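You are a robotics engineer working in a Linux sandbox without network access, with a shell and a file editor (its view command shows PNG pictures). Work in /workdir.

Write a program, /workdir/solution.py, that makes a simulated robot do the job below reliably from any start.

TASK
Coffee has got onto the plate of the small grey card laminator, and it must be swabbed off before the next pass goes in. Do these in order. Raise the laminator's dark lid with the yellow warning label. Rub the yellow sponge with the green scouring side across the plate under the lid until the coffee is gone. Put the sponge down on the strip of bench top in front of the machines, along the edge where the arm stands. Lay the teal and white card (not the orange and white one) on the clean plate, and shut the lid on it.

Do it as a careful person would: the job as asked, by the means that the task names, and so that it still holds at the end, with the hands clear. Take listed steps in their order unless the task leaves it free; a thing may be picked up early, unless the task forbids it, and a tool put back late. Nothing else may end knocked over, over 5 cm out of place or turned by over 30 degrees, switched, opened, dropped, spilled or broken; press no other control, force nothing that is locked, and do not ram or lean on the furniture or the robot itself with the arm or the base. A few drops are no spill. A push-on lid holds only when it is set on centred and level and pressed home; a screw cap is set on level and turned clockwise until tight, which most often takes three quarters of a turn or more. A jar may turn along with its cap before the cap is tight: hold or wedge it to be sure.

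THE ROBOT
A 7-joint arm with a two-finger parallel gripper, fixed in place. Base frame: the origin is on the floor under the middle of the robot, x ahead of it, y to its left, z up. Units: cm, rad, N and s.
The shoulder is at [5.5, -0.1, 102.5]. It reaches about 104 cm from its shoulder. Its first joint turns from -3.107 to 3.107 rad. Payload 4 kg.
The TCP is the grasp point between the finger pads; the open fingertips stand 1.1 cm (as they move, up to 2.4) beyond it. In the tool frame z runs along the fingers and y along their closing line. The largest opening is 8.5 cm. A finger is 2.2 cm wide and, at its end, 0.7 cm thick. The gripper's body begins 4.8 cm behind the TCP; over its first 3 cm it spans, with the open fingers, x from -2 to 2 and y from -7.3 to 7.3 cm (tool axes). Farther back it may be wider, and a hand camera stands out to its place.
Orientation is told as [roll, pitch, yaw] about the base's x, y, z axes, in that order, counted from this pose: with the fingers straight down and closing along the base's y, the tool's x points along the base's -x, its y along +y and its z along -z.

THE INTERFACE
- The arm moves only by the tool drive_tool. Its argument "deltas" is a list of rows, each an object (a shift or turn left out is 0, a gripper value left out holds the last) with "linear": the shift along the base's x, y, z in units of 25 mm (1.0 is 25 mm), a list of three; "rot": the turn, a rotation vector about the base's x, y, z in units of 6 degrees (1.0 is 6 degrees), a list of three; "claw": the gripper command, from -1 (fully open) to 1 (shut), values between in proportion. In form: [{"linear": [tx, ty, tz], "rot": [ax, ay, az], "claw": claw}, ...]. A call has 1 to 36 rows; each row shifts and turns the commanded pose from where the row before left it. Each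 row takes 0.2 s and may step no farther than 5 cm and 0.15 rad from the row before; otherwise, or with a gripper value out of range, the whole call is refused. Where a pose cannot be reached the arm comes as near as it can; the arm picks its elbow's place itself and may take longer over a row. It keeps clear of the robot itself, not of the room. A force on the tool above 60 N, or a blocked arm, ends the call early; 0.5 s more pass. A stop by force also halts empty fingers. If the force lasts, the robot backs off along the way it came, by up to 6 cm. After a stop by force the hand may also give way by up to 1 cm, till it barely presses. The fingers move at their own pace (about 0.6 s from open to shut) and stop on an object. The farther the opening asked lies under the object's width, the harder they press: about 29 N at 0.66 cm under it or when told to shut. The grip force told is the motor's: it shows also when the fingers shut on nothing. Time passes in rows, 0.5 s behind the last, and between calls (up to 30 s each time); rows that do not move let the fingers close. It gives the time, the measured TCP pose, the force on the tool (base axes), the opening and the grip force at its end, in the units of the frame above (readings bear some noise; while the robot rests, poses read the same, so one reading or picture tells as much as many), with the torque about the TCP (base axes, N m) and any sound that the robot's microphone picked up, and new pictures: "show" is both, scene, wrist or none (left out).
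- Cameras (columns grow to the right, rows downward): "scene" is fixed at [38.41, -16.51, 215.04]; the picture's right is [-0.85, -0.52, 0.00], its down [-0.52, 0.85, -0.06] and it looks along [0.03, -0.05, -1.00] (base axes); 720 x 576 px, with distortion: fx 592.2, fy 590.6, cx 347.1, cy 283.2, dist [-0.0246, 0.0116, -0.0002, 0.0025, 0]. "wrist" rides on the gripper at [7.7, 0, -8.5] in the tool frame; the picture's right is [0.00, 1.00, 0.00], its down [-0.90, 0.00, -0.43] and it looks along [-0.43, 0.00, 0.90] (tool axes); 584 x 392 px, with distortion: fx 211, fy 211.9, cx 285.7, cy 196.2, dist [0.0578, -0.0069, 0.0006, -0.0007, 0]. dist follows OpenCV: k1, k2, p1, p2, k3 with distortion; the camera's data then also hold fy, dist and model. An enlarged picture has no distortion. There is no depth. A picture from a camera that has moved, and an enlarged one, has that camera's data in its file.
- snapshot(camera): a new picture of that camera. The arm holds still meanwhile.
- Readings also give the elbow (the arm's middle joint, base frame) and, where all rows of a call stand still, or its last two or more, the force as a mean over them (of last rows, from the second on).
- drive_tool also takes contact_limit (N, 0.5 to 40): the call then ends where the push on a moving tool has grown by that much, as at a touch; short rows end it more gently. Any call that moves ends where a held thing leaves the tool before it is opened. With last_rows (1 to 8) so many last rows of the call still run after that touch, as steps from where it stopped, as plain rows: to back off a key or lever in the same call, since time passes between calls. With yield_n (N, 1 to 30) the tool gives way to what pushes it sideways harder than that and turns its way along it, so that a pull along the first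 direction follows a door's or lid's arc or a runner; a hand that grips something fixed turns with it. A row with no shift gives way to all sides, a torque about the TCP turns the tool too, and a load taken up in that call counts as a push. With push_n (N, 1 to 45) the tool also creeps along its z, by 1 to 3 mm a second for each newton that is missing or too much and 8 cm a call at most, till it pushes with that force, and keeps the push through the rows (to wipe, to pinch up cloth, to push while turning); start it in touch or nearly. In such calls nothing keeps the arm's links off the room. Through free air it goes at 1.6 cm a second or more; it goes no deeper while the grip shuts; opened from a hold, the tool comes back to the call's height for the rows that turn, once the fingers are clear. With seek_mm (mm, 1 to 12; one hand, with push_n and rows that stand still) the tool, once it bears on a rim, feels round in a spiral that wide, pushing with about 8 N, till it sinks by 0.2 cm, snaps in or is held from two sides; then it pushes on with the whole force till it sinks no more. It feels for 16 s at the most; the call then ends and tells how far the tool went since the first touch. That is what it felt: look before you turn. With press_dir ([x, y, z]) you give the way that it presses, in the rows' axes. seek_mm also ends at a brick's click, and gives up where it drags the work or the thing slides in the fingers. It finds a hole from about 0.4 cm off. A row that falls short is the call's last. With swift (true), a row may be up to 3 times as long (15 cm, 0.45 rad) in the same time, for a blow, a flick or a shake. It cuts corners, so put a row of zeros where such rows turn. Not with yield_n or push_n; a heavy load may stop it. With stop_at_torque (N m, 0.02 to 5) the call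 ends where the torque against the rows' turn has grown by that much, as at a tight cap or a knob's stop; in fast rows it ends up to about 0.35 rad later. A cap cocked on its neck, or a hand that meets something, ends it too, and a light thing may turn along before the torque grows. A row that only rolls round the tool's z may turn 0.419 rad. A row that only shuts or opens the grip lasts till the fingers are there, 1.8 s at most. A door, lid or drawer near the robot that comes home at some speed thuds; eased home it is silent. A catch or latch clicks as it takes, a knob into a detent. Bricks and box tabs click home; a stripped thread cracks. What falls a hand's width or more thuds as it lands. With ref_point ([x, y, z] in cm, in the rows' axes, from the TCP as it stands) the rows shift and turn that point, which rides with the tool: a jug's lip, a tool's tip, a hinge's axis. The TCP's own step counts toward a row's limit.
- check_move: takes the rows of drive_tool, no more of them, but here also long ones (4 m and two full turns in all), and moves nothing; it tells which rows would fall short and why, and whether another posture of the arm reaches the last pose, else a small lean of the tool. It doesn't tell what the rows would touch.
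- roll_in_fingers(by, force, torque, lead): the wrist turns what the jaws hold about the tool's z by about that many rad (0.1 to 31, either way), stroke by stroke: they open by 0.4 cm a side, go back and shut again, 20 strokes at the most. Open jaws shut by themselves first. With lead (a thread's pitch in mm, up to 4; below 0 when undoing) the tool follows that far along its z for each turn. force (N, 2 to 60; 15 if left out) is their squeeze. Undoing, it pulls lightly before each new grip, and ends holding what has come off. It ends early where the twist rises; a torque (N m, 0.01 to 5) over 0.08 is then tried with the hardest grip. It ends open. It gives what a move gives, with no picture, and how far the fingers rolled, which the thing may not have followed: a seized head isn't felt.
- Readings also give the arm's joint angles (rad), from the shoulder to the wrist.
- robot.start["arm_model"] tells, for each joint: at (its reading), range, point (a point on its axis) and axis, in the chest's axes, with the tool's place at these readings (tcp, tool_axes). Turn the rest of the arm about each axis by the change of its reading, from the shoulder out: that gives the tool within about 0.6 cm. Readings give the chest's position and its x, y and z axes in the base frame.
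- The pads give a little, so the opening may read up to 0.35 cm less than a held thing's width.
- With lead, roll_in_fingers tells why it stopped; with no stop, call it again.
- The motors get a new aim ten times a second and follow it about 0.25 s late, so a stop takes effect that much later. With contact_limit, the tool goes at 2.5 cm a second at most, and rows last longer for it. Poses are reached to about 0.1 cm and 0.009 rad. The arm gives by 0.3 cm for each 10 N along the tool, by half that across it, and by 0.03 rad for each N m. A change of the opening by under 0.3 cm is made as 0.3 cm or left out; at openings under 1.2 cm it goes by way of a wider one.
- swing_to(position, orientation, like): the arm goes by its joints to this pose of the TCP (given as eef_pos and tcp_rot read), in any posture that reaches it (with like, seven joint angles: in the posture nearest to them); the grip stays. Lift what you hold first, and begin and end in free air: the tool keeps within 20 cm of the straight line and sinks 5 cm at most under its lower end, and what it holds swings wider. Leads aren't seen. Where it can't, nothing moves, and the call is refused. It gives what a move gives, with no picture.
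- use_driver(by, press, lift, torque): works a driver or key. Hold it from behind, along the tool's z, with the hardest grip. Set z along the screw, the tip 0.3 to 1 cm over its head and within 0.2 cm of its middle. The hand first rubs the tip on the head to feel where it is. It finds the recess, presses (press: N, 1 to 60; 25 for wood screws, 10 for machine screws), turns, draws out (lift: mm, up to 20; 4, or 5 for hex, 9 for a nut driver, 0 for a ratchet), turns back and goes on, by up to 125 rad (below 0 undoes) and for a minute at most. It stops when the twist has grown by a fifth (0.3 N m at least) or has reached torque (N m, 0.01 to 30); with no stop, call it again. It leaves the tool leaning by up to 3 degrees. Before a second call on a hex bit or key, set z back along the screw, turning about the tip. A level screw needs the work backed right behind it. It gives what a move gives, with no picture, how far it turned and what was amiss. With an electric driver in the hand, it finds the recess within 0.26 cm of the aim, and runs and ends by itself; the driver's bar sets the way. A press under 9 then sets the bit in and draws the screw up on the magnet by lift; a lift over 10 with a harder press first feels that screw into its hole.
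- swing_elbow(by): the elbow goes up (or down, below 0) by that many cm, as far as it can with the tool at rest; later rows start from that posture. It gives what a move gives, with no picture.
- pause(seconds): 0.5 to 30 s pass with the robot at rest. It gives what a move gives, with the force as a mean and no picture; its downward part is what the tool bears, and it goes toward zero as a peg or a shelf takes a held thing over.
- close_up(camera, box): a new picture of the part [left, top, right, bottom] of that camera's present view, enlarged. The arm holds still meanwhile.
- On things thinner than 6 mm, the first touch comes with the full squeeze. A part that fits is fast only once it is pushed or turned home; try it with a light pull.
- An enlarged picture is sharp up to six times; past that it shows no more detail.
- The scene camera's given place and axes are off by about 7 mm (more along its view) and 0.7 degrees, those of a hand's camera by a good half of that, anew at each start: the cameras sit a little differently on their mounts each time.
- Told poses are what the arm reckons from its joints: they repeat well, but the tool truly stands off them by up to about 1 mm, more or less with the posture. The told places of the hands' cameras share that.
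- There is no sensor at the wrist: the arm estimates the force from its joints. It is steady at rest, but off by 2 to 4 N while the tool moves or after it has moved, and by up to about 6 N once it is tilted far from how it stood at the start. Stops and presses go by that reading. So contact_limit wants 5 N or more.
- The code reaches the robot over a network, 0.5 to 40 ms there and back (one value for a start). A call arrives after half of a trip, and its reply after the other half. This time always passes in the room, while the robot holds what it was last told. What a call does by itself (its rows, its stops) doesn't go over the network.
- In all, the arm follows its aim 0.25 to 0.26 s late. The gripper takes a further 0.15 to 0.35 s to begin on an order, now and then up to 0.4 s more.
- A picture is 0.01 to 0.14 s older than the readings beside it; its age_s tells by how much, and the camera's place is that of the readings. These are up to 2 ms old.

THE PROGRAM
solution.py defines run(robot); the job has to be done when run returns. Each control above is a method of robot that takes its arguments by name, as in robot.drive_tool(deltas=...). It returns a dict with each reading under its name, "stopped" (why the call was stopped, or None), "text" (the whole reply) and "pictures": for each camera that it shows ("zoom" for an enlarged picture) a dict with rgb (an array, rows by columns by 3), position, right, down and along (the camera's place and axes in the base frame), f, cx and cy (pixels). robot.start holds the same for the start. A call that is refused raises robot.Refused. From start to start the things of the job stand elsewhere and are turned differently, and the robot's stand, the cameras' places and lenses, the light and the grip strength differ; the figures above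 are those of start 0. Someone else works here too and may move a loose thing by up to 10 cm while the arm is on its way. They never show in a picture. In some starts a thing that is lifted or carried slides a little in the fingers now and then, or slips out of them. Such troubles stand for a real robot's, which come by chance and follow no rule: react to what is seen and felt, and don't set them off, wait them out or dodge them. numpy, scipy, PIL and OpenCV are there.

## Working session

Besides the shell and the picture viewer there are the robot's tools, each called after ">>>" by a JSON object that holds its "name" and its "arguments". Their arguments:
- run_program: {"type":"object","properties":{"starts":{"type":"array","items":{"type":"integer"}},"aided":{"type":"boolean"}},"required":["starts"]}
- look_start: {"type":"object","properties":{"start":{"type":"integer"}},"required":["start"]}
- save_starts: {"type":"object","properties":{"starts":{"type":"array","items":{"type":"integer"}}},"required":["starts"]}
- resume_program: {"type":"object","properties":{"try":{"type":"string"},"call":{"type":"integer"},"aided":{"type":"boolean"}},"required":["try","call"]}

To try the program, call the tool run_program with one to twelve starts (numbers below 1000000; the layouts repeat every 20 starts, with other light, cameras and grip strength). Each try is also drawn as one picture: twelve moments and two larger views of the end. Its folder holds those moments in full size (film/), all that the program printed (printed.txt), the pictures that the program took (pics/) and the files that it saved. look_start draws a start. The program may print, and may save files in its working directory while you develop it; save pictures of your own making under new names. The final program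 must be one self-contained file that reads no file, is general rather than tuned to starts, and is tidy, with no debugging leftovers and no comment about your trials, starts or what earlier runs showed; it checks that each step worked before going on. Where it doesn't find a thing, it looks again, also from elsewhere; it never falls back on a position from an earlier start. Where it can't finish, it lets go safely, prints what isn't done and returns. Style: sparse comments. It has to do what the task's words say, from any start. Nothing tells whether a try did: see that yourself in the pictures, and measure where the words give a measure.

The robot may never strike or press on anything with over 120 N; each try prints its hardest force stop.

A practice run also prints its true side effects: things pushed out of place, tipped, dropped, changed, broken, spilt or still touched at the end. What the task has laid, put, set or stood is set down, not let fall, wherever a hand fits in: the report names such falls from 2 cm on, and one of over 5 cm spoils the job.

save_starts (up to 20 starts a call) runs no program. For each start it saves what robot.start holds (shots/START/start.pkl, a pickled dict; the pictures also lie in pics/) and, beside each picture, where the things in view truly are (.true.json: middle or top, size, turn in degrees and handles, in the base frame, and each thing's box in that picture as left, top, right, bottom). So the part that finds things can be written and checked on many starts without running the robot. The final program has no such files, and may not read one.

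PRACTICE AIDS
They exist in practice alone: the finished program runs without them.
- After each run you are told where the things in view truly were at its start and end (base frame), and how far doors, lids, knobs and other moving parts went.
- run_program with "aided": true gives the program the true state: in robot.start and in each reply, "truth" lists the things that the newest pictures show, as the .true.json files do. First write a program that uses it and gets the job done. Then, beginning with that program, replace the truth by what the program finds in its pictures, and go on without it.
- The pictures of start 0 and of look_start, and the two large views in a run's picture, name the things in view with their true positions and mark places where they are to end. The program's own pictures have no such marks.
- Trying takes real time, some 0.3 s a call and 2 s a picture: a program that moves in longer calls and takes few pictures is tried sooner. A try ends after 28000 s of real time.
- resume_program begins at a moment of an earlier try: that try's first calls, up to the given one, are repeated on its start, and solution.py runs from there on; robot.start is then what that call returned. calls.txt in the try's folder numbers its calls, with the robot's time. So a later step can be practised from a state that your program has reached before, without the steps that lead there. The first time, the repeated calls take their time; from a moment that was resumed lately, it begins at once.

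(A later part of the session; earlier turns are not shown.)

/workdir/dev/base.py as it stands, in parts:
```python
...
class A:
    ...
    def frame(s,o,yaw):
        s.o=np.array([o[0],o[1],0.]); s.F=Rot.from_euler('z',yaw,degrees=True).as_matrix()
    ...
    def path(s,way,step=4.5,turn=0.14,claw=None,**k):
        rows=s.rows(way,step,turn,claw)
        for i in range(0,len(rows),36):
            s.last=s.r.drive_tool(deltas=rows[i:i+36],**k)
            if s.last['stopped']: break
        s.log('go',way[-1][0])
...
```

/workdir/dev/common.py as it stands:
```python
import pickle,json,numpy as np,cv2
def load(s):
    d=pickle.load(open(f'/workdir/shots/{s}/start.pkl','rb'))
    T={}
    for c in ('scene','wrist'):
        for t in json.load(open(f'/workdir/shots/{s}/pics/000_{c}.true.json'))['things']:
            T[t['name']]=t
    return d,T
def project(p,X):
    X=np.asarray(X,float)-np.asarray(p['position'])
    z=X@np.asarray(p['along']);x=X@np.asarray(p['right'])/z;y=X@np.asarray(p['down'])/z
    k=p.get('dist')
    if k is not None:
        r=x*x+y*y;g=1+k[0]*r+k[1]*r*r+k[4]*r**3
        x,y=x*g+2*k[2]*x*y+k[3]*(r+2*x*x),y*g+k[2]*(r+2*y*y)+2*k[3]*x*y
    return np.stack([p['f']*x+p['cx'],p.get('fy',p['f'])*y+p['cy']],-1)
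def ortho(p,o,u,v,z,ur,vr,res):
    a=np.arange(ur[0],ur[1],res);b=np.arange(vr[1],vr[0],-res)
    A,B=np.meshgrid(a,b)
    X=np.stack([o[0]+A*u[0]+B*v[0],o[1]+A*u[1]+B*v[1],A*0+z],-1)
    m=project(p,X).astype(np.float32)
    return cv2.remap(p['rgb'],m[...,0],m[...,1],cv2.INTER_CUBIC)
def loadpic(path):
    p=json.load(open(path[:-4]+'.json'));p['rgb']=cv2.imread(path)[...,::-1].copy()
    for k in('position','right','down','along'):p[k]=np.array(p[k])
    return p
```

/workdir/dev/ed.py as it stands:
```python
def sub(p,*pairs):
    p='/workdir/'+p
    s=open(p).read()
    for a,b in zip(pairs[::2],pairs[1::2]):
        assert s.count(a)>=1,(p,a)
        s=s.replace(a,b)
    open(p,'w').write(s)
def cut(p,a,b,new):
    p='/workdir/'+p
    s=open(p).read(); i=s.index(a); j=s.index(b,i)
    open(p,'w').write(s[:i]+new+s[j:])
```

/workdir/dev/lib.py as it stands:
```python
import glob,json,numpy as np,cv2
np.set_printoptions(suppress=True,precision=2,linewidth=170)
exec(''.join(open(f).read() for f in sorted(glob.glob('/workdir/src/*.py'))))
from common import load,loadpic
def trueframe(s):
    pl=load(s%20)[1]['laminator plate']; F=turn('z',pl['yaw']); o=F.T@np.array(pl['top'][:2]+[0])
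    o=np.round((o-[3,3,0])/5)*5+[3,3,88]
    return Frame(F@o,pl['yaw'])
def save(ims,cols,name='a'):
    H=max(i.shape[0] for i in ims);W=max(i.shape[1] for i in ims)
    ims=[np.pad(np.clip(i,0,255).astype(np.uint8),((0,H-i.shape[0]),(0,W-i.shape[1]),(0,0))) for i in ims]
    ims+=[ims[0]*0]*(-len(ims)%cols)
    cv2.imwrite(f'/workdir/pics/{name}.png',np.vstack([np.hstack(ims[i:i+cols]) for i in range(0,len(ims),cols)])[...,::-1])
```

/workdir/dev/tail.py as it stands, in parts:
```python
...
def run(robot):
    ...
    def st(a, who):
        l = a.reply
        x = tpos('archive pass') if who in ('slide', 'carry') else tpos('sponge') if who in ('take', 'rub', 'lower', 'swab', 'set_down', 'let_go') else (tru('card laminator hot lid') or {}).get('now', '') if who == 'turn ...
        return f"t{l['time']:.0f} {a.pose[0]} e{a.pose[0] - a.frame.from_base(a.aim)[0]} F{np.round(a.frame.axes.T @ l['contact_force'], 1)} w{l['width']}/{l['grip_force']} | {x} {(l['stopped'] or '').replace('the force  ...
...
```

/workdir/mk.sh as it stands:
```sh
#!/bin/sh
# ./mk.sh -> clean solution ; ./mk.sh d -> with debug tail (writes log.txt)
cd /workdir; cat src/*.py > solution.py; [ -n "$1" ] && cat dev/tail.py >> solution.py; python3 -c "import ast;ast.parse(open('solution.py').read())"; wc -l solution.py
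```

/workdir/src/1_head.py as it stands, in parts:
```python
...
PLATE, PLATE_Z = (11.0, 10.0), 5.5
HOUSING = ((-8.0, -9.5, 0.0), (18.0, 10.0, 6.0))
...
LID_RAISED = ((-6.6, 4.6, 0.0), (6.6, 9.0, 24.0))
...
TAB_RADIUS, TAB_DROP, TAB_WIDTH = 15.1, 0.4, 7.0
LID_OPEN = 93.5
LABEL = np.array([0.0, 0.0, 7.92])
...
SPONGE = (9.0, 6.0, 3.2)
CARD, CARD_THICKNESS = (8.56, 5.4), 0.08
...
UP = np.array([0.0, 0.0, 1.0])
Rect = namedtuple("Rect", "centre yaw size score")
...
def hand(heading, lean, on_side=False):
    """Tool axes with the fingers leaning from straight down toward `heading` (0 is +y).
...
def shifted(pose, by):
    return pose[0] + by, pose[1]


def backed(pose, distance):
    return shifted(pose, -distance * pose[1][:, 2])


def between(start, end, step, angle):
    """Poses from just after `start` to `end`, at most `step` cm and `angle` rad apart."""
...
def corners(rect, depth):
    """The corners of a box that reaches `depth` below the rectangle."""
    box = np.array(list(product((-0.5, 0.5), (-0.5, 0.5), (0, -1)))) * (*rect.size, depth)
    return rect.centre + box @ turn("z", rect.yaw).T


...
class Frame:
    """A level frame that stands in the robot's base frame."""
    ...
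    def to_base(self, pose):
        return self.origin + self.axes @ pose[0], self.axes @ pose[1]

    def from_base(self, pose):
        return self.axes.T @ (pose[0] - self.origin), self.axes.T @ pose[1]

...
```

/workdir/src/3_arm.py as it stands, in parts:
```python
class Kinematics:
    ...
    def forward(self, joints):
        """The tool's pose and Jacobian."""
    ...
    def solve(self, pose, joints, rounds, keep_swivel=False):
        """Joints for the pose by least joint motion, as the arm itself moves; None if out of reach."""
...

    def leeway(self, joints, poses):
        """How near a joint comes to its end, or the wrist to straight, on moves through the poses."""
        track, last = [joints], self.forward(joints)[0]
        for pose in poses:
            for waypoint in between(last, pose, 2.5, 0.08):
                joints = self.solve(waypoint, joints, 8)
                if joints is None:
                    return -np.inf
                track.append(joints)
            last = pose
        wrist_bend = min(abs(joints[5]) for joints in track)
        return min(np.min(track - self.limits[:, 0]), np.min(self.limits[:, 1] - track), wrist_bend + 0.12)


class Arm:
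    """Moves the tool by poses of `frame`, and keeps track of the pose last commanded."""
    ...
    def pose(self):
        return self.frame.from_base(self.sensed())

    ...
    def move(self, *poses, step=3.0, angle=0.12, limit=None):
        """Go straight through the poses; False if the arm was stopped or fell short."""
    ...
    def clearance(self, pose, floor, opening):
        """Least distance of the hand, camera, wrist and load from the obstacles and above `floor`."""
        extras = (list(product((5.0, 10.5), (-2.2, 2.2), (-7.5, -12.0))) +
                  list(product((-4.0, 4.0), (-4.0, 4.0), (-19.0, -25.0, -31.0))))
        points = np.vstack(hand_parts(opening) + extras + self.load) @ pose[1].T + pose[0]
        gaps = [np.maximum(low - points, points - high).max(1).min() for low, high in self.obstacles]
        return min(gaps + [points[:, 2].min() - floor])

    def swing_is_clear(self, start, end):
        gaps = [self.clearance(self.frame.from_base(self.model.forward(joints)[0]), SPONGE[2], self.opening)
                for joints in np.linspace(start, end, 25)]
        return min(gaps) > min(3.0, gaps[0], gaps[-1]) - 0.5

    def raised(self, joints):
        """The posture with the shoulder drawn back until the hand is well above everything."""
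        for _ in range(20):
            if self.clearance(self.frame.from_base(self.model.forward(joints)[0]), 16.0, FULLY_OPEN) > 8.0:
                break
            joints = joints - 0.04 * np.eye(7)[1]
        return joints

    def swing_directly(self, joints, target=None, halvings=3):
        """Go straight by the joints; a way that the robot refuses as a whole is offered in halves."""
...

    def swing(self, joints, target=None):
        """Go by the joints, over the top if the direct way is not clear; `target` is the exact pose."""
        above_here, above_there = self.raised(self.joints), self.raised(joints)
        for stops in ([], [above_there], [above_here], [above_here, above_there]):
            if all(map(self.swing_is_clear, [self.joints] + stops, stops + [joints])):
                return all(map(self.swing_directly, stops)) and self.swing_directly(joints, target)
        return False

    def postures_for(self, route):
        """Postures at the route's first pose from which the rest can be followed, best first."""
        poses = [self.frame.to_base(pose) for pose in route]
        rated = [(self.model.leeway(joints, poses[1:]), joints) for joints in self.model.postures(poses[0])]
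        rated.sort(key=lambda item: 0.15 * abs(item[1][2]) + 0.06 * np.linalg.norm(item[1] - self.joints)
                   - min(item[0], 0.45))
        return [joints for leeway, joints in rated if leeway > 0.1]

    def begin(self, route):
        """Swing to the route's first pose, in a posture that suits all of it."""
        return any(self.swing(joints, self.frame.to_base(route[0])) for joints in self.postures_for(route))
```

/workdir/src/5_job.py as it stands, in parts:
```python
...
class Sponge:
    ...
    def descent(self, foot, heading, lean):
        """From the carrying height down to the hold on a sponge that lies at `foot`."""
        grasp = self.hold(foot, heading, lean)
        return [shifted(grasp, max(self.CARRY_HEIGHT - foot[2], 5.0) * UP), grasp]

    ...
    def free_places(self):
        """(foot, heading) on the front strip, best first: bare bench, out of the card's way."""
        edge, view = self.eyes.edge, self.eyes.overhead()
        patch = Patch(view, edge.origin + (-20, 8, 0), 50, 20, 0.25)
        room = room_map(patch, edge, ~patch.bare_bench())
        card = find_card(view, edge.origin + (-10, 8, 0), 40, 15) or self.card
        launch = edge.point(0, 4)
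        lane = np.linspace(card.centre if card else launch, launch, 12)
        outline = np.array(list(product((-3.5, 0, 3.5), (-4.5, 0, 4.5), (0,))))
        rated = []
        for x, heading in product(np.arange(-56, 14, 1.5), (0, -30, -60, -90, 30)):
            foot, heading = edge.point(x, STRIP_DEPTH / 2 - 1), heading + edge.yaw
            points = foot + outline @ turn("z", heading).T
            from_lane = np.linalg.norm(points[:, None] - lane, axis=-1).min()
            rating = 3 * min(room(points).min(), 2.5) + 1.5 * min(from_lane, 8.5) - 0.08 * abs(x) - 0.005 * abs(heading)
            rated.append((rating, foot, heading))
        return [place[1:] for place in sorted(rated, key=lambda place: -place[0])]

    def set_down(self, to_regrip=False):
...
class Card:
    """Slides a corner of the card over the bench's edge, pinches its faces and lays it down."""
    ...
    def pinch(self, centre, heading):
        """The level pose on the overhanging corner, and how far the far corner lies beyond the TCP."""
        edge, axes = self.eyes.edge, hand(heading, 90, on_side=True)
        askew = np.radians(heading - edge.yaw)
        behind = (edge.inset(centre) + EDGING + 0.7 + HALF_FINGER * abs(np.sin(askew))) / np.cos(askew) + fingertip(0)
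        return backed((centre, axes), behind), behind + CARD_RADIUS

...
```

```bash
cd /workdir && cat > /tmp/e1.py <<'EOF'
import sys; sys.path.insert(0,'/workdir/dev')
from ed import *
sub('src/3_arm.py',
'''    def leeway(self, joints, poses):
''','''    def arch(self, start, end, lift):
        """Postures on the way between two that keep the TCP `lift` above the straight line."""
        line = np.linspace(self.forward(start)[0][0], self.forward(end)[0][0], 5)[1:-1] + lift * UP
        stops, arm = np.linspace(start, end, 5)[1:-1], [0, 1, 3]
        for (joints, point), _ in product(zip(stops, line), range(8)):
            (tcp, _), jacobian = self.forward(joints)
            joints[arm] += np.clip(np.linalg.pinv(jacobian[:3, arm]) @ (point - tcp) / self.LENGTH, -0.3, 0.3)
        return list(stops)

    def leeway(self, joints, poses):
''')
EOF
python3 /tmp/e1.py; cd dev; cat > t8.py <<'EOF'
from lib import *
for s in range(0,20,2):
    class R: start=load(s)[0]
    arm=Arm(R); arm.frame=trueframe(s); arm.obstacles=[HOUSING,LID_RAISED]
    class E: edge=Frame((0,-31.05,0),0)
    C=Card(arm,E)
    for x in (-2,):
        card=Rect(np.array([x,-30.8,0.08]),C.AT_EDGE,CARD,1)
        heading=0
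        grasp,length=C.pinch(card.centre,heading)
        def holding(corner, toward, slope):
            return backed((np.asarray(corner, float), hand(toward, 90 - slope, on_side=True)), length)
        lifted = backed(grasp, -length)[0] + 0.8 * UP
        inward = [holding(lifted, heading, 0), holding(lifted + (0, 3, 0), heading, 20), holding((lifted[0] / 2, -13, PLATE_Z + 2), 0, 40)]
        corner, slope = np.array([CARD[0] / 2, CARD[1] / 2, PLATE_Z]), 30
        near, over, down = (holding(corner + by, -C.AT_EDGE, slope) for by in ((0, -7, 2), 1.5 * UP, 0.15 * UP))
        ready=backed(grasp,4.5)
        arm.reply=dict(arm.reply); arm.reply['joint angles']=[-1.8,0.2,0,1.9,-0.3,0.6,0.7]; arm.load=[]
        route=[shifted(ready,10*UP),ready,grasp,*inward]
        q=arm.postures_for(route)[0]
        last=arm.frame.to_base(route[0])
        for p in route[1:]:
            p=arm.frame.to_base(p)
            for w in between(last,p,2.5,.08): q=arm.model.solve(w,q,8)
            last=p
        arm.reply['joint angles']=q; arm.reply['width']=0.08
        arm.load=[(c-grasp[0])@grasp[1] for c in corners(card,.08)]
        q1=arm.postures_for([near,over,down])[0]
        print(s,x,q,q1,'cart leeway',round(arm.model.leeway(q,[arm.frame.to_base(p) for p in (near,over,down)]),2))
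        for name,stops in [('direct',[])]+[(l,arm.model.arch(q,q1,l)) for l in (0,2,5)]:
            P=[arm.frame.from_base(arm.model.forward(j)[0]) for a,b in zip([q]+stops,stops+[q1]) for j in np.linspace(a,b,12)]
            c=np.array([p[0]+p[1]@np.mean(arm.load,0) for p in P]); g=[arm.clearance(p,3.2,.08) for p in P]
            tilt=max(np.degrees(np.arccos(abs(p[1][2,1]))) for p in P)
            print('   ',name,c.min(0),c.max(0),'gap %.2f (%.2f %.2f) tilt %.0f'%(min(g),g[0],g[-1],tilt))
EOF
python3 t8.py
```

```text
0 -2 [-1.84  0.4   0.03  1.84 -1.19  0.83  0.34] [-1.07  0.52  0.    1.88 -1.34 -0.63 -0.71] cart leeway -0.53
    direct [ -1.   -16.91   5.79] [ 2.58 -6.65 10.72] gap -2.73 (3.50 1.43) tilt 45
    0 [ -1.   -16.91   9.58] [ 0.75 -6.65 10.72] gap 0.26 (3.50 1.43) tilt 43
    2 [ -1.   -16.91  10.  ] [ 0.76 -6.65 12.29] gap 1.43 (3.50 1.43) tilt 42
    5 [ -1.   -16.91  10.  ] [ 0.8  -6.65 15.45] gap 1.43 (3.50 1.43) tilt 41
2 -2 [-1.85  0.58  0.18  1.53 -1.14  1.02  0.26] [-1.28  0.58  0.    1.75 -1.22 -0.47 -0.67] cart leeway -0.01
    direct [ -1.   -16.9    6.47] [ 2.35 -6.65 10.72] gap -2.94 (3.50 1.43) tilt 43
    0 [ -1.   -16.9    9.63] [ 0.71 -6.65 10.72] gap 0.35 (3.50 1.43) tilt 42
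    2 [ -1.  -16.9  10. ] [ 0.73 -6.65 12.32] gap 1.43 (3.50 1.43) tilt 41
    5 [ -1.  -16.9  10. ] [ 0.78 -6.65 15.46] gap 1.43 (3.50 1.43) tilt 40
4 -2 [-1.84  0.49  0.11  1.69 -1.16  0.93  0.3 ] [-1.18  0.55  0.    1.82 -1.27 -0.55 -0.69] cart leeway -0.26
    direct [ -1.   -16.91   6.04] [ 2.38 -6.65 10.72] gap -2.92 (3.50 1.43) tilt 44
    0 [ -1.   -16.91   9.59] [ 0.73 -6.65 10.72] gap 0.29 (3.50 1.43) tilt 43
    2 [ -1.   -16.91  10.  ] [ 0.75 -6.65 12.3 ] gap 1.43 (3.50 1.43) tilt 41
    5 [ -1.   -16.91  10.  ] [ 0.79 -6.65 15.45] gap 1.43 (3.50 1.43) tilt 40
6 -2 [-1.1   0.49  0.11  1.69 -1.15  0.96  0.32] [-0.42  0.52  0.    1.87 -1.2  -0.54 -0.75] cart leeway -0.31
    direct [ -1.   -16.91   5.38] [ 2.24 -6.68 10.72] gap -2.96 (3.50 1.45) tilt 46
    0 [ -1.   -16.91   9.53] [ 0.73 -6.68 10.72] gap 0.18 (3.50 1.45) tilt 44
    2 [ -1.   -16.91  10.01] [ 0.75 -6.68 12.26] gap 1.45 (3.50 1.45) tilt 42
    5 [ -1.   -16.91  10.01] [ 0.79 -6.68 15.41] gap 1.45 (3.50 1.45) tilt 41
8 -2 [-1.1   0.49  0.11  1.69 -1.15  0.96  0.32] [-0.42  0.52  0.    1.87 -1.2  -0.54 -0.75] cart leeway -0.3
    direct [ -1.   -16.91   5.4 ] [ 2.25 -6.67 10.72] gap -2.98 (3.50 1.44) tilt 46
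    0 [ -1.   -16.91   9.53] [ 0.73 -6.67 10.72] gap 0.18 (3.50 1.44) tilt 44
    2 [ -1.   -16.91  10.01] [ 0.75 -6.67 12.26] gap 1.44 (3.50 1.44) tilt 42
    5 [ -1.   -16.91  10.01] [ 0.79 -6.67 15.41] gap 1.44 (3.50 1.44) tilt 41
10 -2 [-1.84  0.4   0.03  1.84 -1.19  0.83  0.33] [-1.07  0.52  0.    1.88 -1.34 -0.63 -0.7 ] cart leeway -0.53
    direct [ -1.   -16.91   5.8 ] [ 2.58 -6.65 10.72] gap -2.72 (3.50 1.43) tilt 45
    0 [ -1.   -16.91   9.58] [ 0.75 -6.65 10.72] gap 0.26 (3.50 1.43) tilt 43
    2 [ -1.   -16.91  10.  ] [ 0.76 -6.65 12.29] gap 1.43 (3.50 1.43) tilt 42
    5 [ -1.   -16.91  10.  ] [ 0.8  -6.65 15.45] gap 1.43 (3.50 1.43) tilt 41
12 -2 [-1.49  0.48 -0.3   1.74 -0.96  0.87  0.29] [-0.48  0.45  0.    2.01 -1.02 -0.54 -0.9 ] cart leeway -0.81
    direct [ -1.   -16.9    4.08] [ 1.74 -6.65 10.72] gap -2.88 (3.50 1.43) tilt 48
    0 [ -1.   -16.9    9.43] [ 0.73 -6.65 10.72] gap -0.03 (3.50 1.43) tilt 45
    2 [ -1.   -16.9    9.99] [ 0.75 -6.65 12.14] gap 1.42 (3.50 1.43) tilt 44
    5 [ -1.   -16.9    9.99] [ 0.81 -6.65 15.27] gap 1.43 (3.50 1.43) tilt 43
14 -2 [-1.23  0.36  0.02  1.9  -1.14  0.93  0.43] [-0.35  0.42  0.    2.08 -1.13 -0.62 -0.89] cart leeway -0.97
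    direct [ -1.   -16.91   3.5 ] [ 2.07 -6.65 10.72] gap -3.53 (3.50 1.43) tilt 50
    0 [ -1.   -16.91   9.34] [ 0.76 -6.65 10.72] gap -0.12 (3.50 1.43) tilt 46
    2 [ -1.   -16.91  10.  ] [ 0.78 -6.65 12.16] gap 1.41 (3.50 1.43) tilt 44
    5 [ -1.   -16.91  10.  ] [ 0.83 -6.65 15.32] gap 1.43 (3.50 1.43) tilt 42
16 -2 [-1.73  0.53  0.14  1.61 -1.17  0.89  0.22] [-1.14  0.63  0.    1.66 -1.43 -0.56 -0.53] cart leeway 0.0
    direct [ -1.   -16.91   8.15] [ 2.82 -6.08 10.72] gap -1.04 (3.50 1.43) tilt 41
    0 [ -1.   -16.91   9.83] [ 0.76 -6.65 10.72] gap 0.66 (3.50 1.43) tilt 41
    2 [ -1.   -16.91  10.  ] [ 0.77 -6.65 12.4 ] gap 1.43 (3.50 1.43) tilt 40
    5 [ -1.   -16.91  10.  ] [ 0.81 -6.65 15.56] gap 1.43 (3.50 1.43) tilt 40
18 -2 [-1.85  0.58  0.18  1.53 -1.14  1.02  0.26] [-1.28  0.58  0.    1.75 -1.22 -0.47 -0.67] cart leeway -0.01
    direct [ -1.   -16.9    6.48] [ 2.35 -6.65 10.72] gap -2.93 (3.50 1.43) tilt 43
    0 [ -1.   -16.9    9.63] [ 0.71 -6.65 10.72] gap 0.35 (3.50 1.43) tilt 42
    2 [ -1.  -16.9  10. ] [ 0.73 -6.65 12.32] gap 1.43 (3.50 1.43) tilt 41
    5 [ -1.  -16.9  10. ] [ 0.78 -6.65 15.46] gap 1.43 (3.50 1.43) tilt 40
```

```bash
cd /workdir && cat > /tmp/e2.py <<'EOF'
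import sys; sys.path.insert(0,'/workdir/dev')
from ed import *
cut('src/3_arm.py','    def swing_is_clear(','    def raised(','''    def way_is_clear(self, poses):
        gaps = [self.clearance(pose, SPONGE[2], self.opening) for pose in poses]
        return min(gaps) > min(3.0, gaps[0], gaps[-1]) - 0.5

    def swing_is_clear(self, start, end):
        return self.way_is_clear([self.frame.from_base(self.model.forward(joints)[0])
                                  for joints in np.linspace(start, end, 25)])

    def can_follow(self, route):
        """Whether straight moves lead from where the arm stands through the route."""
        return (self.model.leeway(self.joints, map(self.frame.to_base, route)) > 0.35
                and self.way_is_clear([self.pose] + between(self.pose, route[0], 2.0, 0.1)))

''')
cut('src/3_arm.py','    def swing(self','    def postures_for(','''    def swing(self, joints, target=None):
        """Go by the joints, over the top if need be, but low with a load; `target` is the exact pose."""
        above_here, above_there = self.raised(self.joints), self.raised(joints)
        low_ways = [self.model.arch(self.joints, joints, lift) for lift in (2, 5, 9) if self.load]
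        for stops in low_ways + [[], [above_there], [above_here], [above_here, above_there]]:
            if all(map(self.swing_is_clear, [self.joints] + stops, stops + [joints])):
                return all(map(self.swing_directly, stops)) and self.swing_directly(joints, target)
        return False

''')
sub('src/3_arm.py','''        """Swing to the route's first pose, in a posture that suits all of it."""
''','''        """Go to the route's first pose, in a posture that suits all of it."""
        if self.load and self.can_follow(route):
            return self.move(route[0], step=2.0, angle=0.08)
''')
sub('src/5_job.py','(0, -30, -60, -90, 30)','(0, -30, 30, -60, 60, -90, 90)',
'''        return [place[1:] for place in sorted(rated, key=lambda place: -place[0])]
''','''        rated.sort(key=lambda place: -place[0])
        rated[:20] = sorted(rated[:20], key=lambda place:
                            -place[0] - self.arm.can_follow(self.descent(*place[1:], self.lean)))
        return [place[1:] for place in rated]
''')
sub('src/1_head.py','LID_OPEN = 93.5','LID_OPEN = 92.5')
EOF
python3 /tmp/e2.py; grep -h -B6 'swing False' runs/01[67]*/log.txt | cut -c1-150 | head -70
```

```text
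 REFUSED it found no way there; nothing moved [-1.02 -0.43  0.    2.35 -0.39  0.95  0.99]
  via [-20.53 -32.33  20.09]
 REFUSED it found no way there; nothing moved [-1.02 -0.43  0.    2.35 -0.39  0.95  0.99]
 REFUSED it found no way there; nothing moved [-0.96 -0.26  0.    2.1  -0.29  1.07  0.75]
  via [-23.08 -33.79  18.83]
 REFUSED it found no way there; nothing moved [-0.96 -0.26  0.    2.1  -0.29  1.07  0.75]
 swing False [-23.08 -33.79  18.83] q[-0.9  -0.18  0.03  1.98 -0.23  1.13  0.61] dq0.38 
--
SEARCH find_sponge [-12.49 -25.49   3.2 ] -90.0 s0.90 | [-12.67 -25.56   1.21] 0.0 t91.2
 REFUSED it found no way there; nothing moved [-1.05 -0.51 -0.01  2.16 -0.33  0.74  0.74]
 REFUSED it found no way there; nothing moved [-1.05 -0.31 -0.01  2.16 -0.33  0.74  0.74]
  via [-16.8  -33.56  16.89]
 REFUSED it found no way there; nothing moved [-1.05 -0.31 -0.01  2.16 -0.33  0.74  0.74]
 REFUSED it found no way there; nothing moved [-1.05 -0.26 -0.01  2.16 -0.33  0.74  0.74]
 swing False [-16.8  -33.56  16.89] q[-1.04 -0.21 -0.01  2.16 -0.33  0.74  0.74] dq0.30 
--
  via [ 11.35 -30.27  23.23]
 REFUSED it found no way there; nothing moved [-1.02 -0.19  0.    2.01 -0.28  0.96  0.69]
  via [  2.37 -36.22  20.29]
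 REFUSED it found no way there; nothing moved [-1.02 -0.19  0.    2.01 -0.28  0.96  0.69]
  via [ -4.77 -35.75  19.33]
 REFUSED it found no way there; nothing moved [-1.02 -0.19  0.    2.01 -0.28  0.96  0.69]
 swing False [ -4.77 -35.75  19.33] q[-0.98 -0.12  0.03  2.   -0.01  0.77  0.43] dq0.27 
--
  via [-11.23 -22.14  12.04]
 REFUSED it found no way there; nothing moved [-0.98 -0.18  0.    2.23 -0.34  0.75  0.78]
  via [-14.85 -27.84  12.44]
 REFUSED it found no way there; nothing moved [-0.98 -0.18  0.    2.23 -0.34  0.75  0.78]
  via [-15.62 -30.68  12.9 ]
 REFUSED it found no way there; nothing moved [-0.98 -0.18  0.    2.23 -0.34  0.75  0.78]
 swing False [-15.62 -30.68  12.9 ] q[-0.97 -0.08  0.04  2.18 -0.5   0.79  0.99] dq0.21 
--
SEARCH find_sponge [-12.44 -25.36   3.2 ] 90.0 s0.84 | [-12.59 -25.41   1.66] 0.0 t91.2
 REFUSED it found no way there; nothing moved [-1.4  -0.79 -0.34  2.22 -0.45  0.79  0.92]
 REFUSED it found no way there; nothing moved [-1.4  -0.49 -0.34  2.22 -0.45  0.79  0.92]
  via [-16.14 -33.41  17.43]
 REFUSED it found no way there; nothing moved [-1.4  -0.49 -0.34  2.22 -0.45  0.79  0.92]
 REFUSED it found no way there; nothing moved [-1.36 -0.41 -0.32  2.22 -0.44  0.79  0.9 ]
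 swing False [-16.14 -33.41  17.43] q[-1.33 -0.33 -0.3   2.22 -0.42  0.78  0.87] dq0.46 
--
 REFUSED it found no way there; nothing moved [-1.52 -0.5   0.04  2.16 -0.32  0.72  0.73]
  via [-17.76 -34.35  20.54]
 REFUSED it found no way there; nothing moved [-1.52 -0.5   0.04  2.16 -0.32  0.72  0.73]
  via [-18.28 -34.91  23.96]
 REFUSED it found no way there; nothing moved [-1.52 -0.5   0.04  2.16 -0.32  0.72  0.73]
 REFUSED it found no way there; nothing moved [-1.49 -0.45  0.06  2.16 -0.3   0.72  0.71]
 swing False [-18.28 -34.91  23.96] q[-1.47 -0.4   0.07  2.16 -0.29  0.72  0.69] dq0.10 
--
carry.grip2.2 t203 [ -2.59 -40.14  10.09] e[-0.02  0.04  0.01] F[ 1.1 -1.2  2.3] w2.2/0.1 | [ -1.82 -30.8    0.05] 54.5 t0  
carry.move t204 [ -2.56 -40.12   0.07] e[ 0.    0.06 -0.01] F[ 1.2 -0.6  3.1] w2.2/0.1 | [ -1.82 -30.8    0.05] 54.5 t0  
carry.move t207 [ -2.29 -35.73   0.12] e[-0.03 -0.04  0.04] F[ 1.6 -1.1  2.2] w2.2/0.1 | [ -1.82 -30.8    0.05] 54.5 t0  
carry.grip0.0 t208 [ -2.3  -35.74   0.13] e[-0.04 -0.04  0.05] F[ 1.6 -1.1  2.5] w0.11/17.5 | [ -1.82 -30.8    0.15] 54.5 t0  
carry.move t209 [ -2.31 -35.75   0.94] e[-0.05 -0.05  0.06] F[ 1.3 -1.3  1.2] w0.11/16.3 | [ -1.82 -30.8    0.95] 54.5 t0  
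carry.move t213 [ -0.79 -20.61  13.89] e[ 0.01 -0.01  0.01] F[ 1.1 -1.2  0.6] w0.11/16.4 | [ -0.6  -16.72  10.65] 52.5 t40  
 swing False [ -2.47 -21.24  27.53] q[-1.9   0.07  0.09  1.92 -1.18  0.89  0.42] dq1.54 the held thing left the tool; the commanded pose is now the me
--
carry.grip2.2 t240 [ -2.04 -40.03  10.07] e[ 0.01  0.04 -0.01] F[ 2.8 -1.8  2.8] w2.2/0.0 | [ -2.16 -30.71  -0.09] 58.1 t0  
carry.move t241 [ -1.99 -40.08   0.06] e[ 0.06 -0.01 -0.02] F[ 3.8 -1.5  2.6] w2.2/0.1 | [ -2.16 -30.71  -0.09] 58.1 t0  
carry.move t244 [ -2.12 -35.52   0.12] e[-0.02  0.04  0.04] F[ 3.3 -2.3  1.6] w2.2/0.1 | [ -2.16 -30.71  -0.09] 58.1 t0  
carry.grip0.0 t245 [ -2.12 -35.54   0.11] e[-0.02  0.03  0.03] F[ 3.3 -2.3  1.5] w0.08/27.3 | [ -2.16 -30.71   0.11] 58.1 t0  
carry.move t246 [ -2.12 -35.54   0.87] e[-0.02  0.03 -0.01] F[ 2.9 -2.2  1.6] w0.08/27.2 | [ -2.16 -30.71   0.91] 58.1 t0  
carry.move t250 [ -1.18 -20.63  13.92] e[-0.06 -0.02  0.03] F[ 1.3 -0.8  1.5] w0.08/27.3 | [ -1.19 -16.99  10.81] 50.1 t40  
 swing False [ -2.16 -21.2   26.11] q[-1.8   0.38  0.24  1.54 -1.17  1.04  0.27] dq1.52 the held thing left the tool; the commanded pose is now the me
--
SEARCH find_sponge [-46.73 -25.47   3.2 ] 28.3 s0.92 | [-46.79 -25.36   1.51] 0.0 t91.2
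 REFUSED it found no way there; nothing moved [-1.1  -0.72  0.03  2.26 -0.34  0.78  0.8 ]
 REFUSED it found no way there; nothing moved [-1.1  -0.48  0.03  2.26 -0.34  0.78  0.8 ]
 REFUSED it found no way there; nothing moved [-1.1  -0.36  0.03  2.26 -0.34  0.78  0.8 ]
  via [-44.33 -34.16  15.25]
 REFUSED it found no way there; nothing moved [-1.1  -0.36  0.03  2.26 -0.34  0.78  0.8 ]
```

```bash
cd /workdir && cat > /tmp/e3.py <<'EOF'
import sys; sys.path.insert(0,'/workdir/dev')
from ed import *
sub('src/3_arm.py','''"""The posture with the shoulder drawn back until the hand is well above everything."""
        for _ in range(20):''','''"""The posture with the upper arm, then the forearm, lifted until the hand is well above everything."""
        for _ in range(25):''','joints = joints - 0.04 * np.eye(7)[1]','joints = joints - 0.04 * np.eye(7)[1 if joints[1] > 0 else 3]')
sub('dev/tail.py',"('take', 'rub', 'lower', 'swab', 'set_down', 'let_go')","('take', 'rub', 'lower', 'swab', 'set_down', 'let_go', 'begin')")
EOF
python3 /tmp/e3.py; ./mk.sh d
```

```text
1240 solution.py
```

>>> {"name": "run_program", "arguments": {"starts": [2,3,4,13,19,12], "aided": true}}

```text
start 2: the program ran to its end; ended at 323 s after 179 calls; force stops 0; side effects: none; picture: runs/018_start2/film.png
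truly, at the start (base frame, cm): card laminator hot lid middle [17.8, -78.6, 94.9], turned to -0.0 degrees (shut 0.0, open 95.0); sponge middle [12.8, -55.4, 89.6]; binding bench front top [65.4, 5.3, 88.0], turned -135.0 degrees; archive pass middle [7.8, -47.5, 88.0], turned -159.0 degrees; laminator plate top [17.7, -78.5, 93.5], turned -135.0 degrees; staple cartridge middle [25.8, -32.9, 88.9], turned -133.0 degrees
truly, at the end (base frame, cm): card laminator hot lid middle [17.7, -78.5, 94.9], turned to -0.0 degrees (shut 0.0, open 95.0); sponge middle [20.4, -39.8, 89.6]; binding bench front top [65.4, 5.3, 88.0], turned -135.0 degrees; laminator plate top [17.7, -78.5, 93.5], turned -135.0 degrees; staple cartridge middle [25.8, -32.9, 88.9], turned -133.0 degrees; electric stapler staple key middle [55.9, -46.0, 100.8], slid to -0.0 (shut 0.0, open 0.2); electric stapler middle [44.6, -50.2, 94.2], turned -135.0 degrees; electric stapler magazine cover middle [51.7, -57.3, 92.8], turned to -0.0 degrees (shut 0.0, open 95.0)
truly, parts that move: card laminator hot lid turns from 0 (shut) to 95 (open) degrees: -0 at the start, -0 to 94.1 on the way, -0 at the end; card laminator power switch slides from 0 (shut) to 12 (open) mm: 0 at the start, 0 to 0 on the way, 0 at the end; card laminator start key slides from 0 (shut) to 2 (open) mm: -0 at the start, -0 to -0 on the way, -0 at the end; cover drawer slides from 0 (shut) to 343 (open) mm: 0 at the start, 0 to 0 on the way, 0 at the end; electric stapler magazine cover turns from 0 (shut) to 95 (open) degrees: -0 at the start, -0 to -0 on the way, -0 at the end; pencil drawer slides from 0 (shut) to 343 (open) mm: 0 at the start, 0 to 0 on the way, 0 at the end; electric stapler staple key slides from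 0 (shut) to 2 (open) mm: -0 at the start, -0 to -0 on the way, -0 at the end
The job is done.

start 3: the program ran to its end; ended at 323 s after 182 calls; force stops 0; side effects: none; picture: runs/018_start3/film.png
truly, at the start (base frame, cm): card laminator hot lid middle [21.3, -75.0, 94.9], turned to -0.0 degrees (shut 0.0, open 95.0); sponge middle [19.3, -40.8, 89.6]; binding bench front top [68.9, 8.9, 88.0], turned -135.0 degrees; archive pass middle [4.0, -53.6, 88.0], turned -59.0 degrees; laminator plate top [21.2, -74.9, 93.5], turned -135.0 degrees; staple cartridge middle [29.4, -29.3, 88.9], turned -133.0 degrees; cancelling perforator lever middle [74.4, -23.5, 122.0], turned to -0.0 degrees (shut 0.0, open 52.0); electric stapler staple key middle [59.4, -42.4, 100.8], slid to -0.0 (shut 0.0, open 0.2)
truly, at the end (base frame, cm): card laminator hot lid middle [21.3, -75.0, 94.9], turned to -0.0 degrees (shut 0.0, open 95.0); sponge middle [15.1, -44.7, 89.6]; binding bench front top [68.9, 8.9, 88.0], turned -135.0 degrees; laminator plate top [21.2, -74.9, 93.5], turned -135.0 degrees; card laminator power switch middle [6.3, -76.2, 91.0], slid to 0.0 (shut 0.0, open 1.2); staple cartridge middle [29.4, -29.3, 88.9], turned -133.0 degrees; shelf card middle [-8.8, -68.9, 88.0], turned -144.0 degrees; card laminator start key middle [10.5, -81.4, 93.8], slid to -0.0 (shut 0.0, open 0.2); card laminator middle [18.0, -78.8, 91.8], turned -135.0 degrees
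truly, parts that move: card laminator hot lid turns from 0 (shut) to 95 (open) degrees: -0 at the start, -0 to 92.6 on the way, -0 at the end; cancelling perforator lever turns from 0 (shut) to 52 (open) degrees: -0 at the start, -0 to -0 on the way, -0 at the end; electric stapler staple key slides from 0 (shut) to 2 (open) mm: -0 at the start, -0 to -0 on the way, -0 at the end; card laminator power switch slides from 0 (shut) to 12 (open) mm: 0 at the start, 0 to 0 on the way, 0 at the end; card laminator start key slides from 0 (shut) to 2 (open) mm: -0 at the start, -0 to -0 on the way, -0 at the end; electric stapler magazine cover turns from 0 (shut) to 95 (open) degrees: -0 at the start, -0 to -0 on the way, -0 at the end; pencil drawer slides from 0 (shut) to 343 (open) mm: 0 at the start, 0 to 0 on the way, 0 at the end; cover drawer slides from 0 (shut) to 343 (open) mm: 0 at the start, 0 to 0 on the way, 0 at the end
The job is done.

start 4: the program ran to its end; ended at 305 s after 169 calls; force stops 0; side effects: none; picture: runs/018_start4/film.png
truly, at the start (base frame, cm): card laminator hot lid middle [21.3, -75.0, 94.9], turned to -0.0 degrees (shut 0.0, open 95.0); sponge middle [17.7, -43.3, 89.6]; binding bench front top [68.9, 8.9, 88.0], turned -135.0 degrees; archive pass middle [10.2, -60.4, 88.0], turned 127.0 degrees; laminator plate top [21.2, -74.9, 93.5], turned -135.0 degrees; staple cartridge middle [29.4, -29.3, 88.9], turned -133.0 degrees
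truly, at the end (base frame, cm): card laminator hot lid middle [21.3, -75.0, 95.0], turned to 0.6 degrees (shut 0.0, open 95.0); sponge middle [13.1, -46.8, 89.6]; binding bench front top [68.9, 8.9, 88.0], turned -135.0 degrees; laminator plate top [21.2, -74.9, 93.5], turned -135.0 degrees; card laminator power switch middle [6.3, -76.2, 91.0], slid to 0.0 (shut 0.0, open 1.2); shelf card middle [-8.8, -68.9, 88.0], turned -144.0 degrees; card laminator start key middle [10.5, -81.5, 93.8], slid to -0.0 (shut 0.0, open 0.2); card laminator middle [18.0, -78.8, 91.8], turned -135.0 degrees; staple cartridge middle [29.4, -29.3, 88.9], turned -133.0 degrees
truly, parts that move: card laminator hot lid turns from 0 (shut) to 95 (open) degrees: -0 at the start, -0 to 93.8 on the way, 0.6 at the end; card laminator power switch slides from 0 (shut) to 12 (open) mm: 0 at the start, 0 to 0 on the way, 0 at the end; card laminator start key slides from 0 (shut) to 2 (open) mm: -0 at the start, -0 to -0 on the way, -0 at the end; cover drawer slides from 0 (shut) to 343 (open) mm: 0 at the start, 0 to 0 on the way, 0 at the end; electric stapler magazine cover turns from 0 (shut) to 95 (open) degrees: -0 at the start, -0 to -0 on the way, -0 at the end; pencil drawer slides from 0 (shut) to 343 (open) mm: 0 at the start, 0 to 0 on the way, 0 at the end; electric stapler staple key slides from 0 (shut) to 2 (open) mm: -0 at the start, -0 to -0 on the way, -0 at the end
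The job is done.

start 13: the program ran to its end; ended at 365 s after 197 calls; force stops 0; side effects: none; picture: runs/018_start13/film.png
truly, at the start (base frame, cm): card laminator hot lid middle [24.8, -71.5, 94.9], turned to -0.0 degrees (shut 0.0, open 95.0); sponge middle [18.5, -40.2, 89.6]; binding bench front top [72.5, 12.4, 88.0], turned -135.0 degrees; archive pass middle [4.6, -58.8, 88.0], turned -78.0 degrees; laminator plate top [24.8, -71.4, 93.5], turned -135.0 degrees; staple cartridge middle [32.9, -25.8, 88.9], turned -133.0 degrees; electric stapler staple key middle [62.9, -38.9, 100.8], slid to -0.0 (shut 0.0, open 0.2); electric stapler middle [51.6, -43.1, 94.2], turned -135.0 degrees; electric stapler magazine cover middle [58.8, -50.3, 92.8], turned to -0.0 degrees (shut 0.0, open 95.0); cancelling perforator lever middle [78.0, -20.0, 122.0], turned to -0.0 degrees (shut 0.0, open 52.0)
truly, at the end (base frame, cm): card laminator hot lid middle [24.8, -71.5, 94.9], turned to -0.0 degrees (shut 0.0, open 95.0); sponge middle [16.7, -43.3, 89.6]; binding bench front top [72.5, 12.4, 88.0], turned -135.0 degrees; laminator plate top [24.7, -71.4, 93.5], turned -135.0 degrees; card laminator power switch middle [9.8, -72.7, 91.0], slid to 0.0 (shut 0.0, open 1.2); shelf card middle [-5.3, -65.4, 88.0], turned -144.0 degrees; card laminator start key middle [14.0, -77.9, 93.8], slid to -0.0 (shut 0.0, open 0.2); card laminator middle [21.6, -75.3, 91.8], turned -135.0 degrees; staple cartridge middle [32.9, -25.8, 88.9], turned -133.0 degrees
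truly, parts that move: card laminator hot lid turns from 0 (shut) to 95 (open) degrees: -0 at the start, -0 to 93.6 on the way, -0 at the end; electric stapler staple key slides from 0 (shut) to 2 (open) mm: -0 at the start, -0 to -0 on the way, -0 at the end; electric stapler magazine cover turns from 0 (shut) to 95 (open) degrees: -0 at the start, -0 to -0 on the way, -0 at the end; cancelling perforator lever turns from 0 (shut) to 52 (open) degrees: -0 at the start, -0 to -0 on the way, -0 at the end; card laminator power switch slides from 0 (shut) to 12 (open) mm: 0 at the start, 0 to 0 on the way, 0 at the end; card laminator start key slides from 0 (shut) to 2 (open) mm: -0 at the start, -0 to -0 on the way, -0 at the end; cover drawer slides from 0 (shut) to 343 (open) mm: 0 at the start, 0 to 0 on the way, 0 at the end; cancelling perforator ram slides from 0 (shut) to 33 (open) mm: -0 at the start, -0 to -0 on the way, -0 at the end
The job is done.

start 19: the program ran to its end; ended at 489 s after 278 calls; force stops 0; side effects: none; picture: runs/018_start19/film.png
truly, at the start (base frame, cm): card laminator hot lid middle [17.8, -71.5, 94.9], turned to -0.0 degrees (shut 0.0, open 95.0); sponge middle [12.0, -39.9, 89.6]; binding bench front top [65.4, 12.4, 88.0], turned -135.0 degrees; archive pass middle [2.6, -45.5, 88.0], turned -51.0 degrees; laminator plate top [17.7, -71.4, 93.5], turned -135.0 degrees; staple cartridge middle [25.8, -25.8, 88.9], turned -133.0 degrees; electric stapler staple key middle [55.9, -38.9, 100.8], slid to -0.0 (shut 0.0, open 0.2); cancelling perforator lever middle [70.9, -20.0, 122.0], turned to -0.0 degrees (shut 0.0, open 52.0); electric stapler middle [44.6, -43.1, 94.2], turned -135.0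 degrees
truly, at the end (base frame, cm): card laminator hot lid middle [17.7, -71.5, 94.9], turned to -0.0 degrees (shut 0.0, open 95.0); sponge middle [14.8, -37.9, 89.6]; binding bench front top [65.4, 12.4, 88.0], turned -135.0 degrees; laminator plate top [17.7, -71.4, 93.5], turned -135.0 degrees; staple cartridge middle [25.8, -25.8, 88.9], turned -133.0 degrees; card laminator power switch middle [2.8, -72.7, 91.0], slid to 0.0 (shut 0.0, open 1.2); card laminator middle [14.5, -75.3, 91.8], turned -135.0 degrees; shelf card middle [-12.4, -65.4, 88.0], turned -144.0 degrees; card laminator start key middle [6.9, -77.9, 93.8], slid to -0.0 (shut 0.0, open 0.2)
truly, parts that move: card laminator hot lid turns from 0 (shut) to 95 (open) degrees: -0 at the start, -0 to 93.1 on the way, -0 at the end; electric stapler staple key slides from 0 (shut) to 2 (open) mm: -0 at the start, -0 to -0 on the way, -0 at the end; cancelling perforator lever turns from 0 (shut) to 52 (open) degrees: -0 at the start, -0 to -0 on the way, -0 at the end; card laminator power switch slides from 0 (shut) to 12 (open) mm: 0 at the start, 0 to 0 on the way, 0 at the end; card laminator start key slides from 0 (shut) to 2 (open) mm: -0 at the start, -0 to -0 on the way, -0 at the end; cover drawer slides from 0 (shut) to 343 (open) mm: 0 at the start, 0 to 0 on the way, 0 at the end; electric stapler magazine cover turns from 0 (shut) to 95 (open) degrees: -0 at the start, -0 to -0 on the way, -0 at the end; pencil drawer slides from 0 (shut) to 343 (open) mm: 0 at the start, 0 to 0 on the way, 0 at the end
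The job is done.

start 12: the program ran to its end; ended at 448 s after 255 calls; force stops 0; side effects: none; picture: runs/018_start12/film.png
truly, at the start (base frame, cm): card laminator hot lid middle [63.1, -43.0, 94.9], turned to -0.0 degrees (shut 0.0, open 95.0); sponge middle [33.6, -13.8, 89.6]; binding bench front top [37.5, 50.0, 88.0], turned -90.0 degrees; archive pass middle [32.8, -42.7, 88.0], turned -97.0 degrees; laminator plate top [63.0, -43.0, 93.5], turned -90.0 degrees
truly, at the end (base frame, cm): card laminator hot lid middle [63.0, -43.0, 95.4], turned to 4.4 degrees (shut 0.0, open 95.0); sponge middle [37.3, -29.0, 89.6]; binding bench front top [37.5, 50.0, 88.0], turned -90.0 degrees; laminator plate top [63.0, -43.0, 93.5], turned -90.0 degrees; card laminator power switch middle [53.3, -54.4, 91.0], slid to 0.0 (shut 0.0, open 1.2); card laminator start key middle [60.0, -55.2, 93.8], slid to -0.0 (shut 0.0, open 0.2); card laminator middle [63.5, -48.0, 91.8], turned -90.0 degrees; card laminator plug middle [86.3, -57.0, 103.0], turned -90.0 degrees; card laminator cord middle [81.5, -54.2, 91.1]
truly, parts that move: card laminator hot lid turns from 0 (shut) to 95 (open) degrees: -0 at the start, -0 to 94 on the way, 4.4 at the end; card laminator power switch slides from 0 (shut) to 12 (open) mm: 0 at the start, 0 to 0 on the way, 0 at the end; card laminator start key slides from 0 (shut) to 2 (open) mm: -0 at the start, -0 to -0 on the way, -0 at the end; cover drawer slides from 0 (shut) to 343 (open) mm: 0 at the start, 0 to 0 on the way, 0 at the end; electric stapler magazine cover turns from 0 (shut) to 95 (open) degrees: -0 at the start, -0 to -0 on the way, -0 at the end; pencil drawer slides from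 0 (shut) to 343 (open) mm: 0 at the start, 0 to 0 on the way, 0 at the end; electric stapler staple key slides from 0 (shut) to 2 (open) mm: -0 at the start, -0 to -0 on the way, -0 at the end
Stopped, as the laminator's place could not be measured. Not done: shut the lid, see that the sponge still lies in its place.
```

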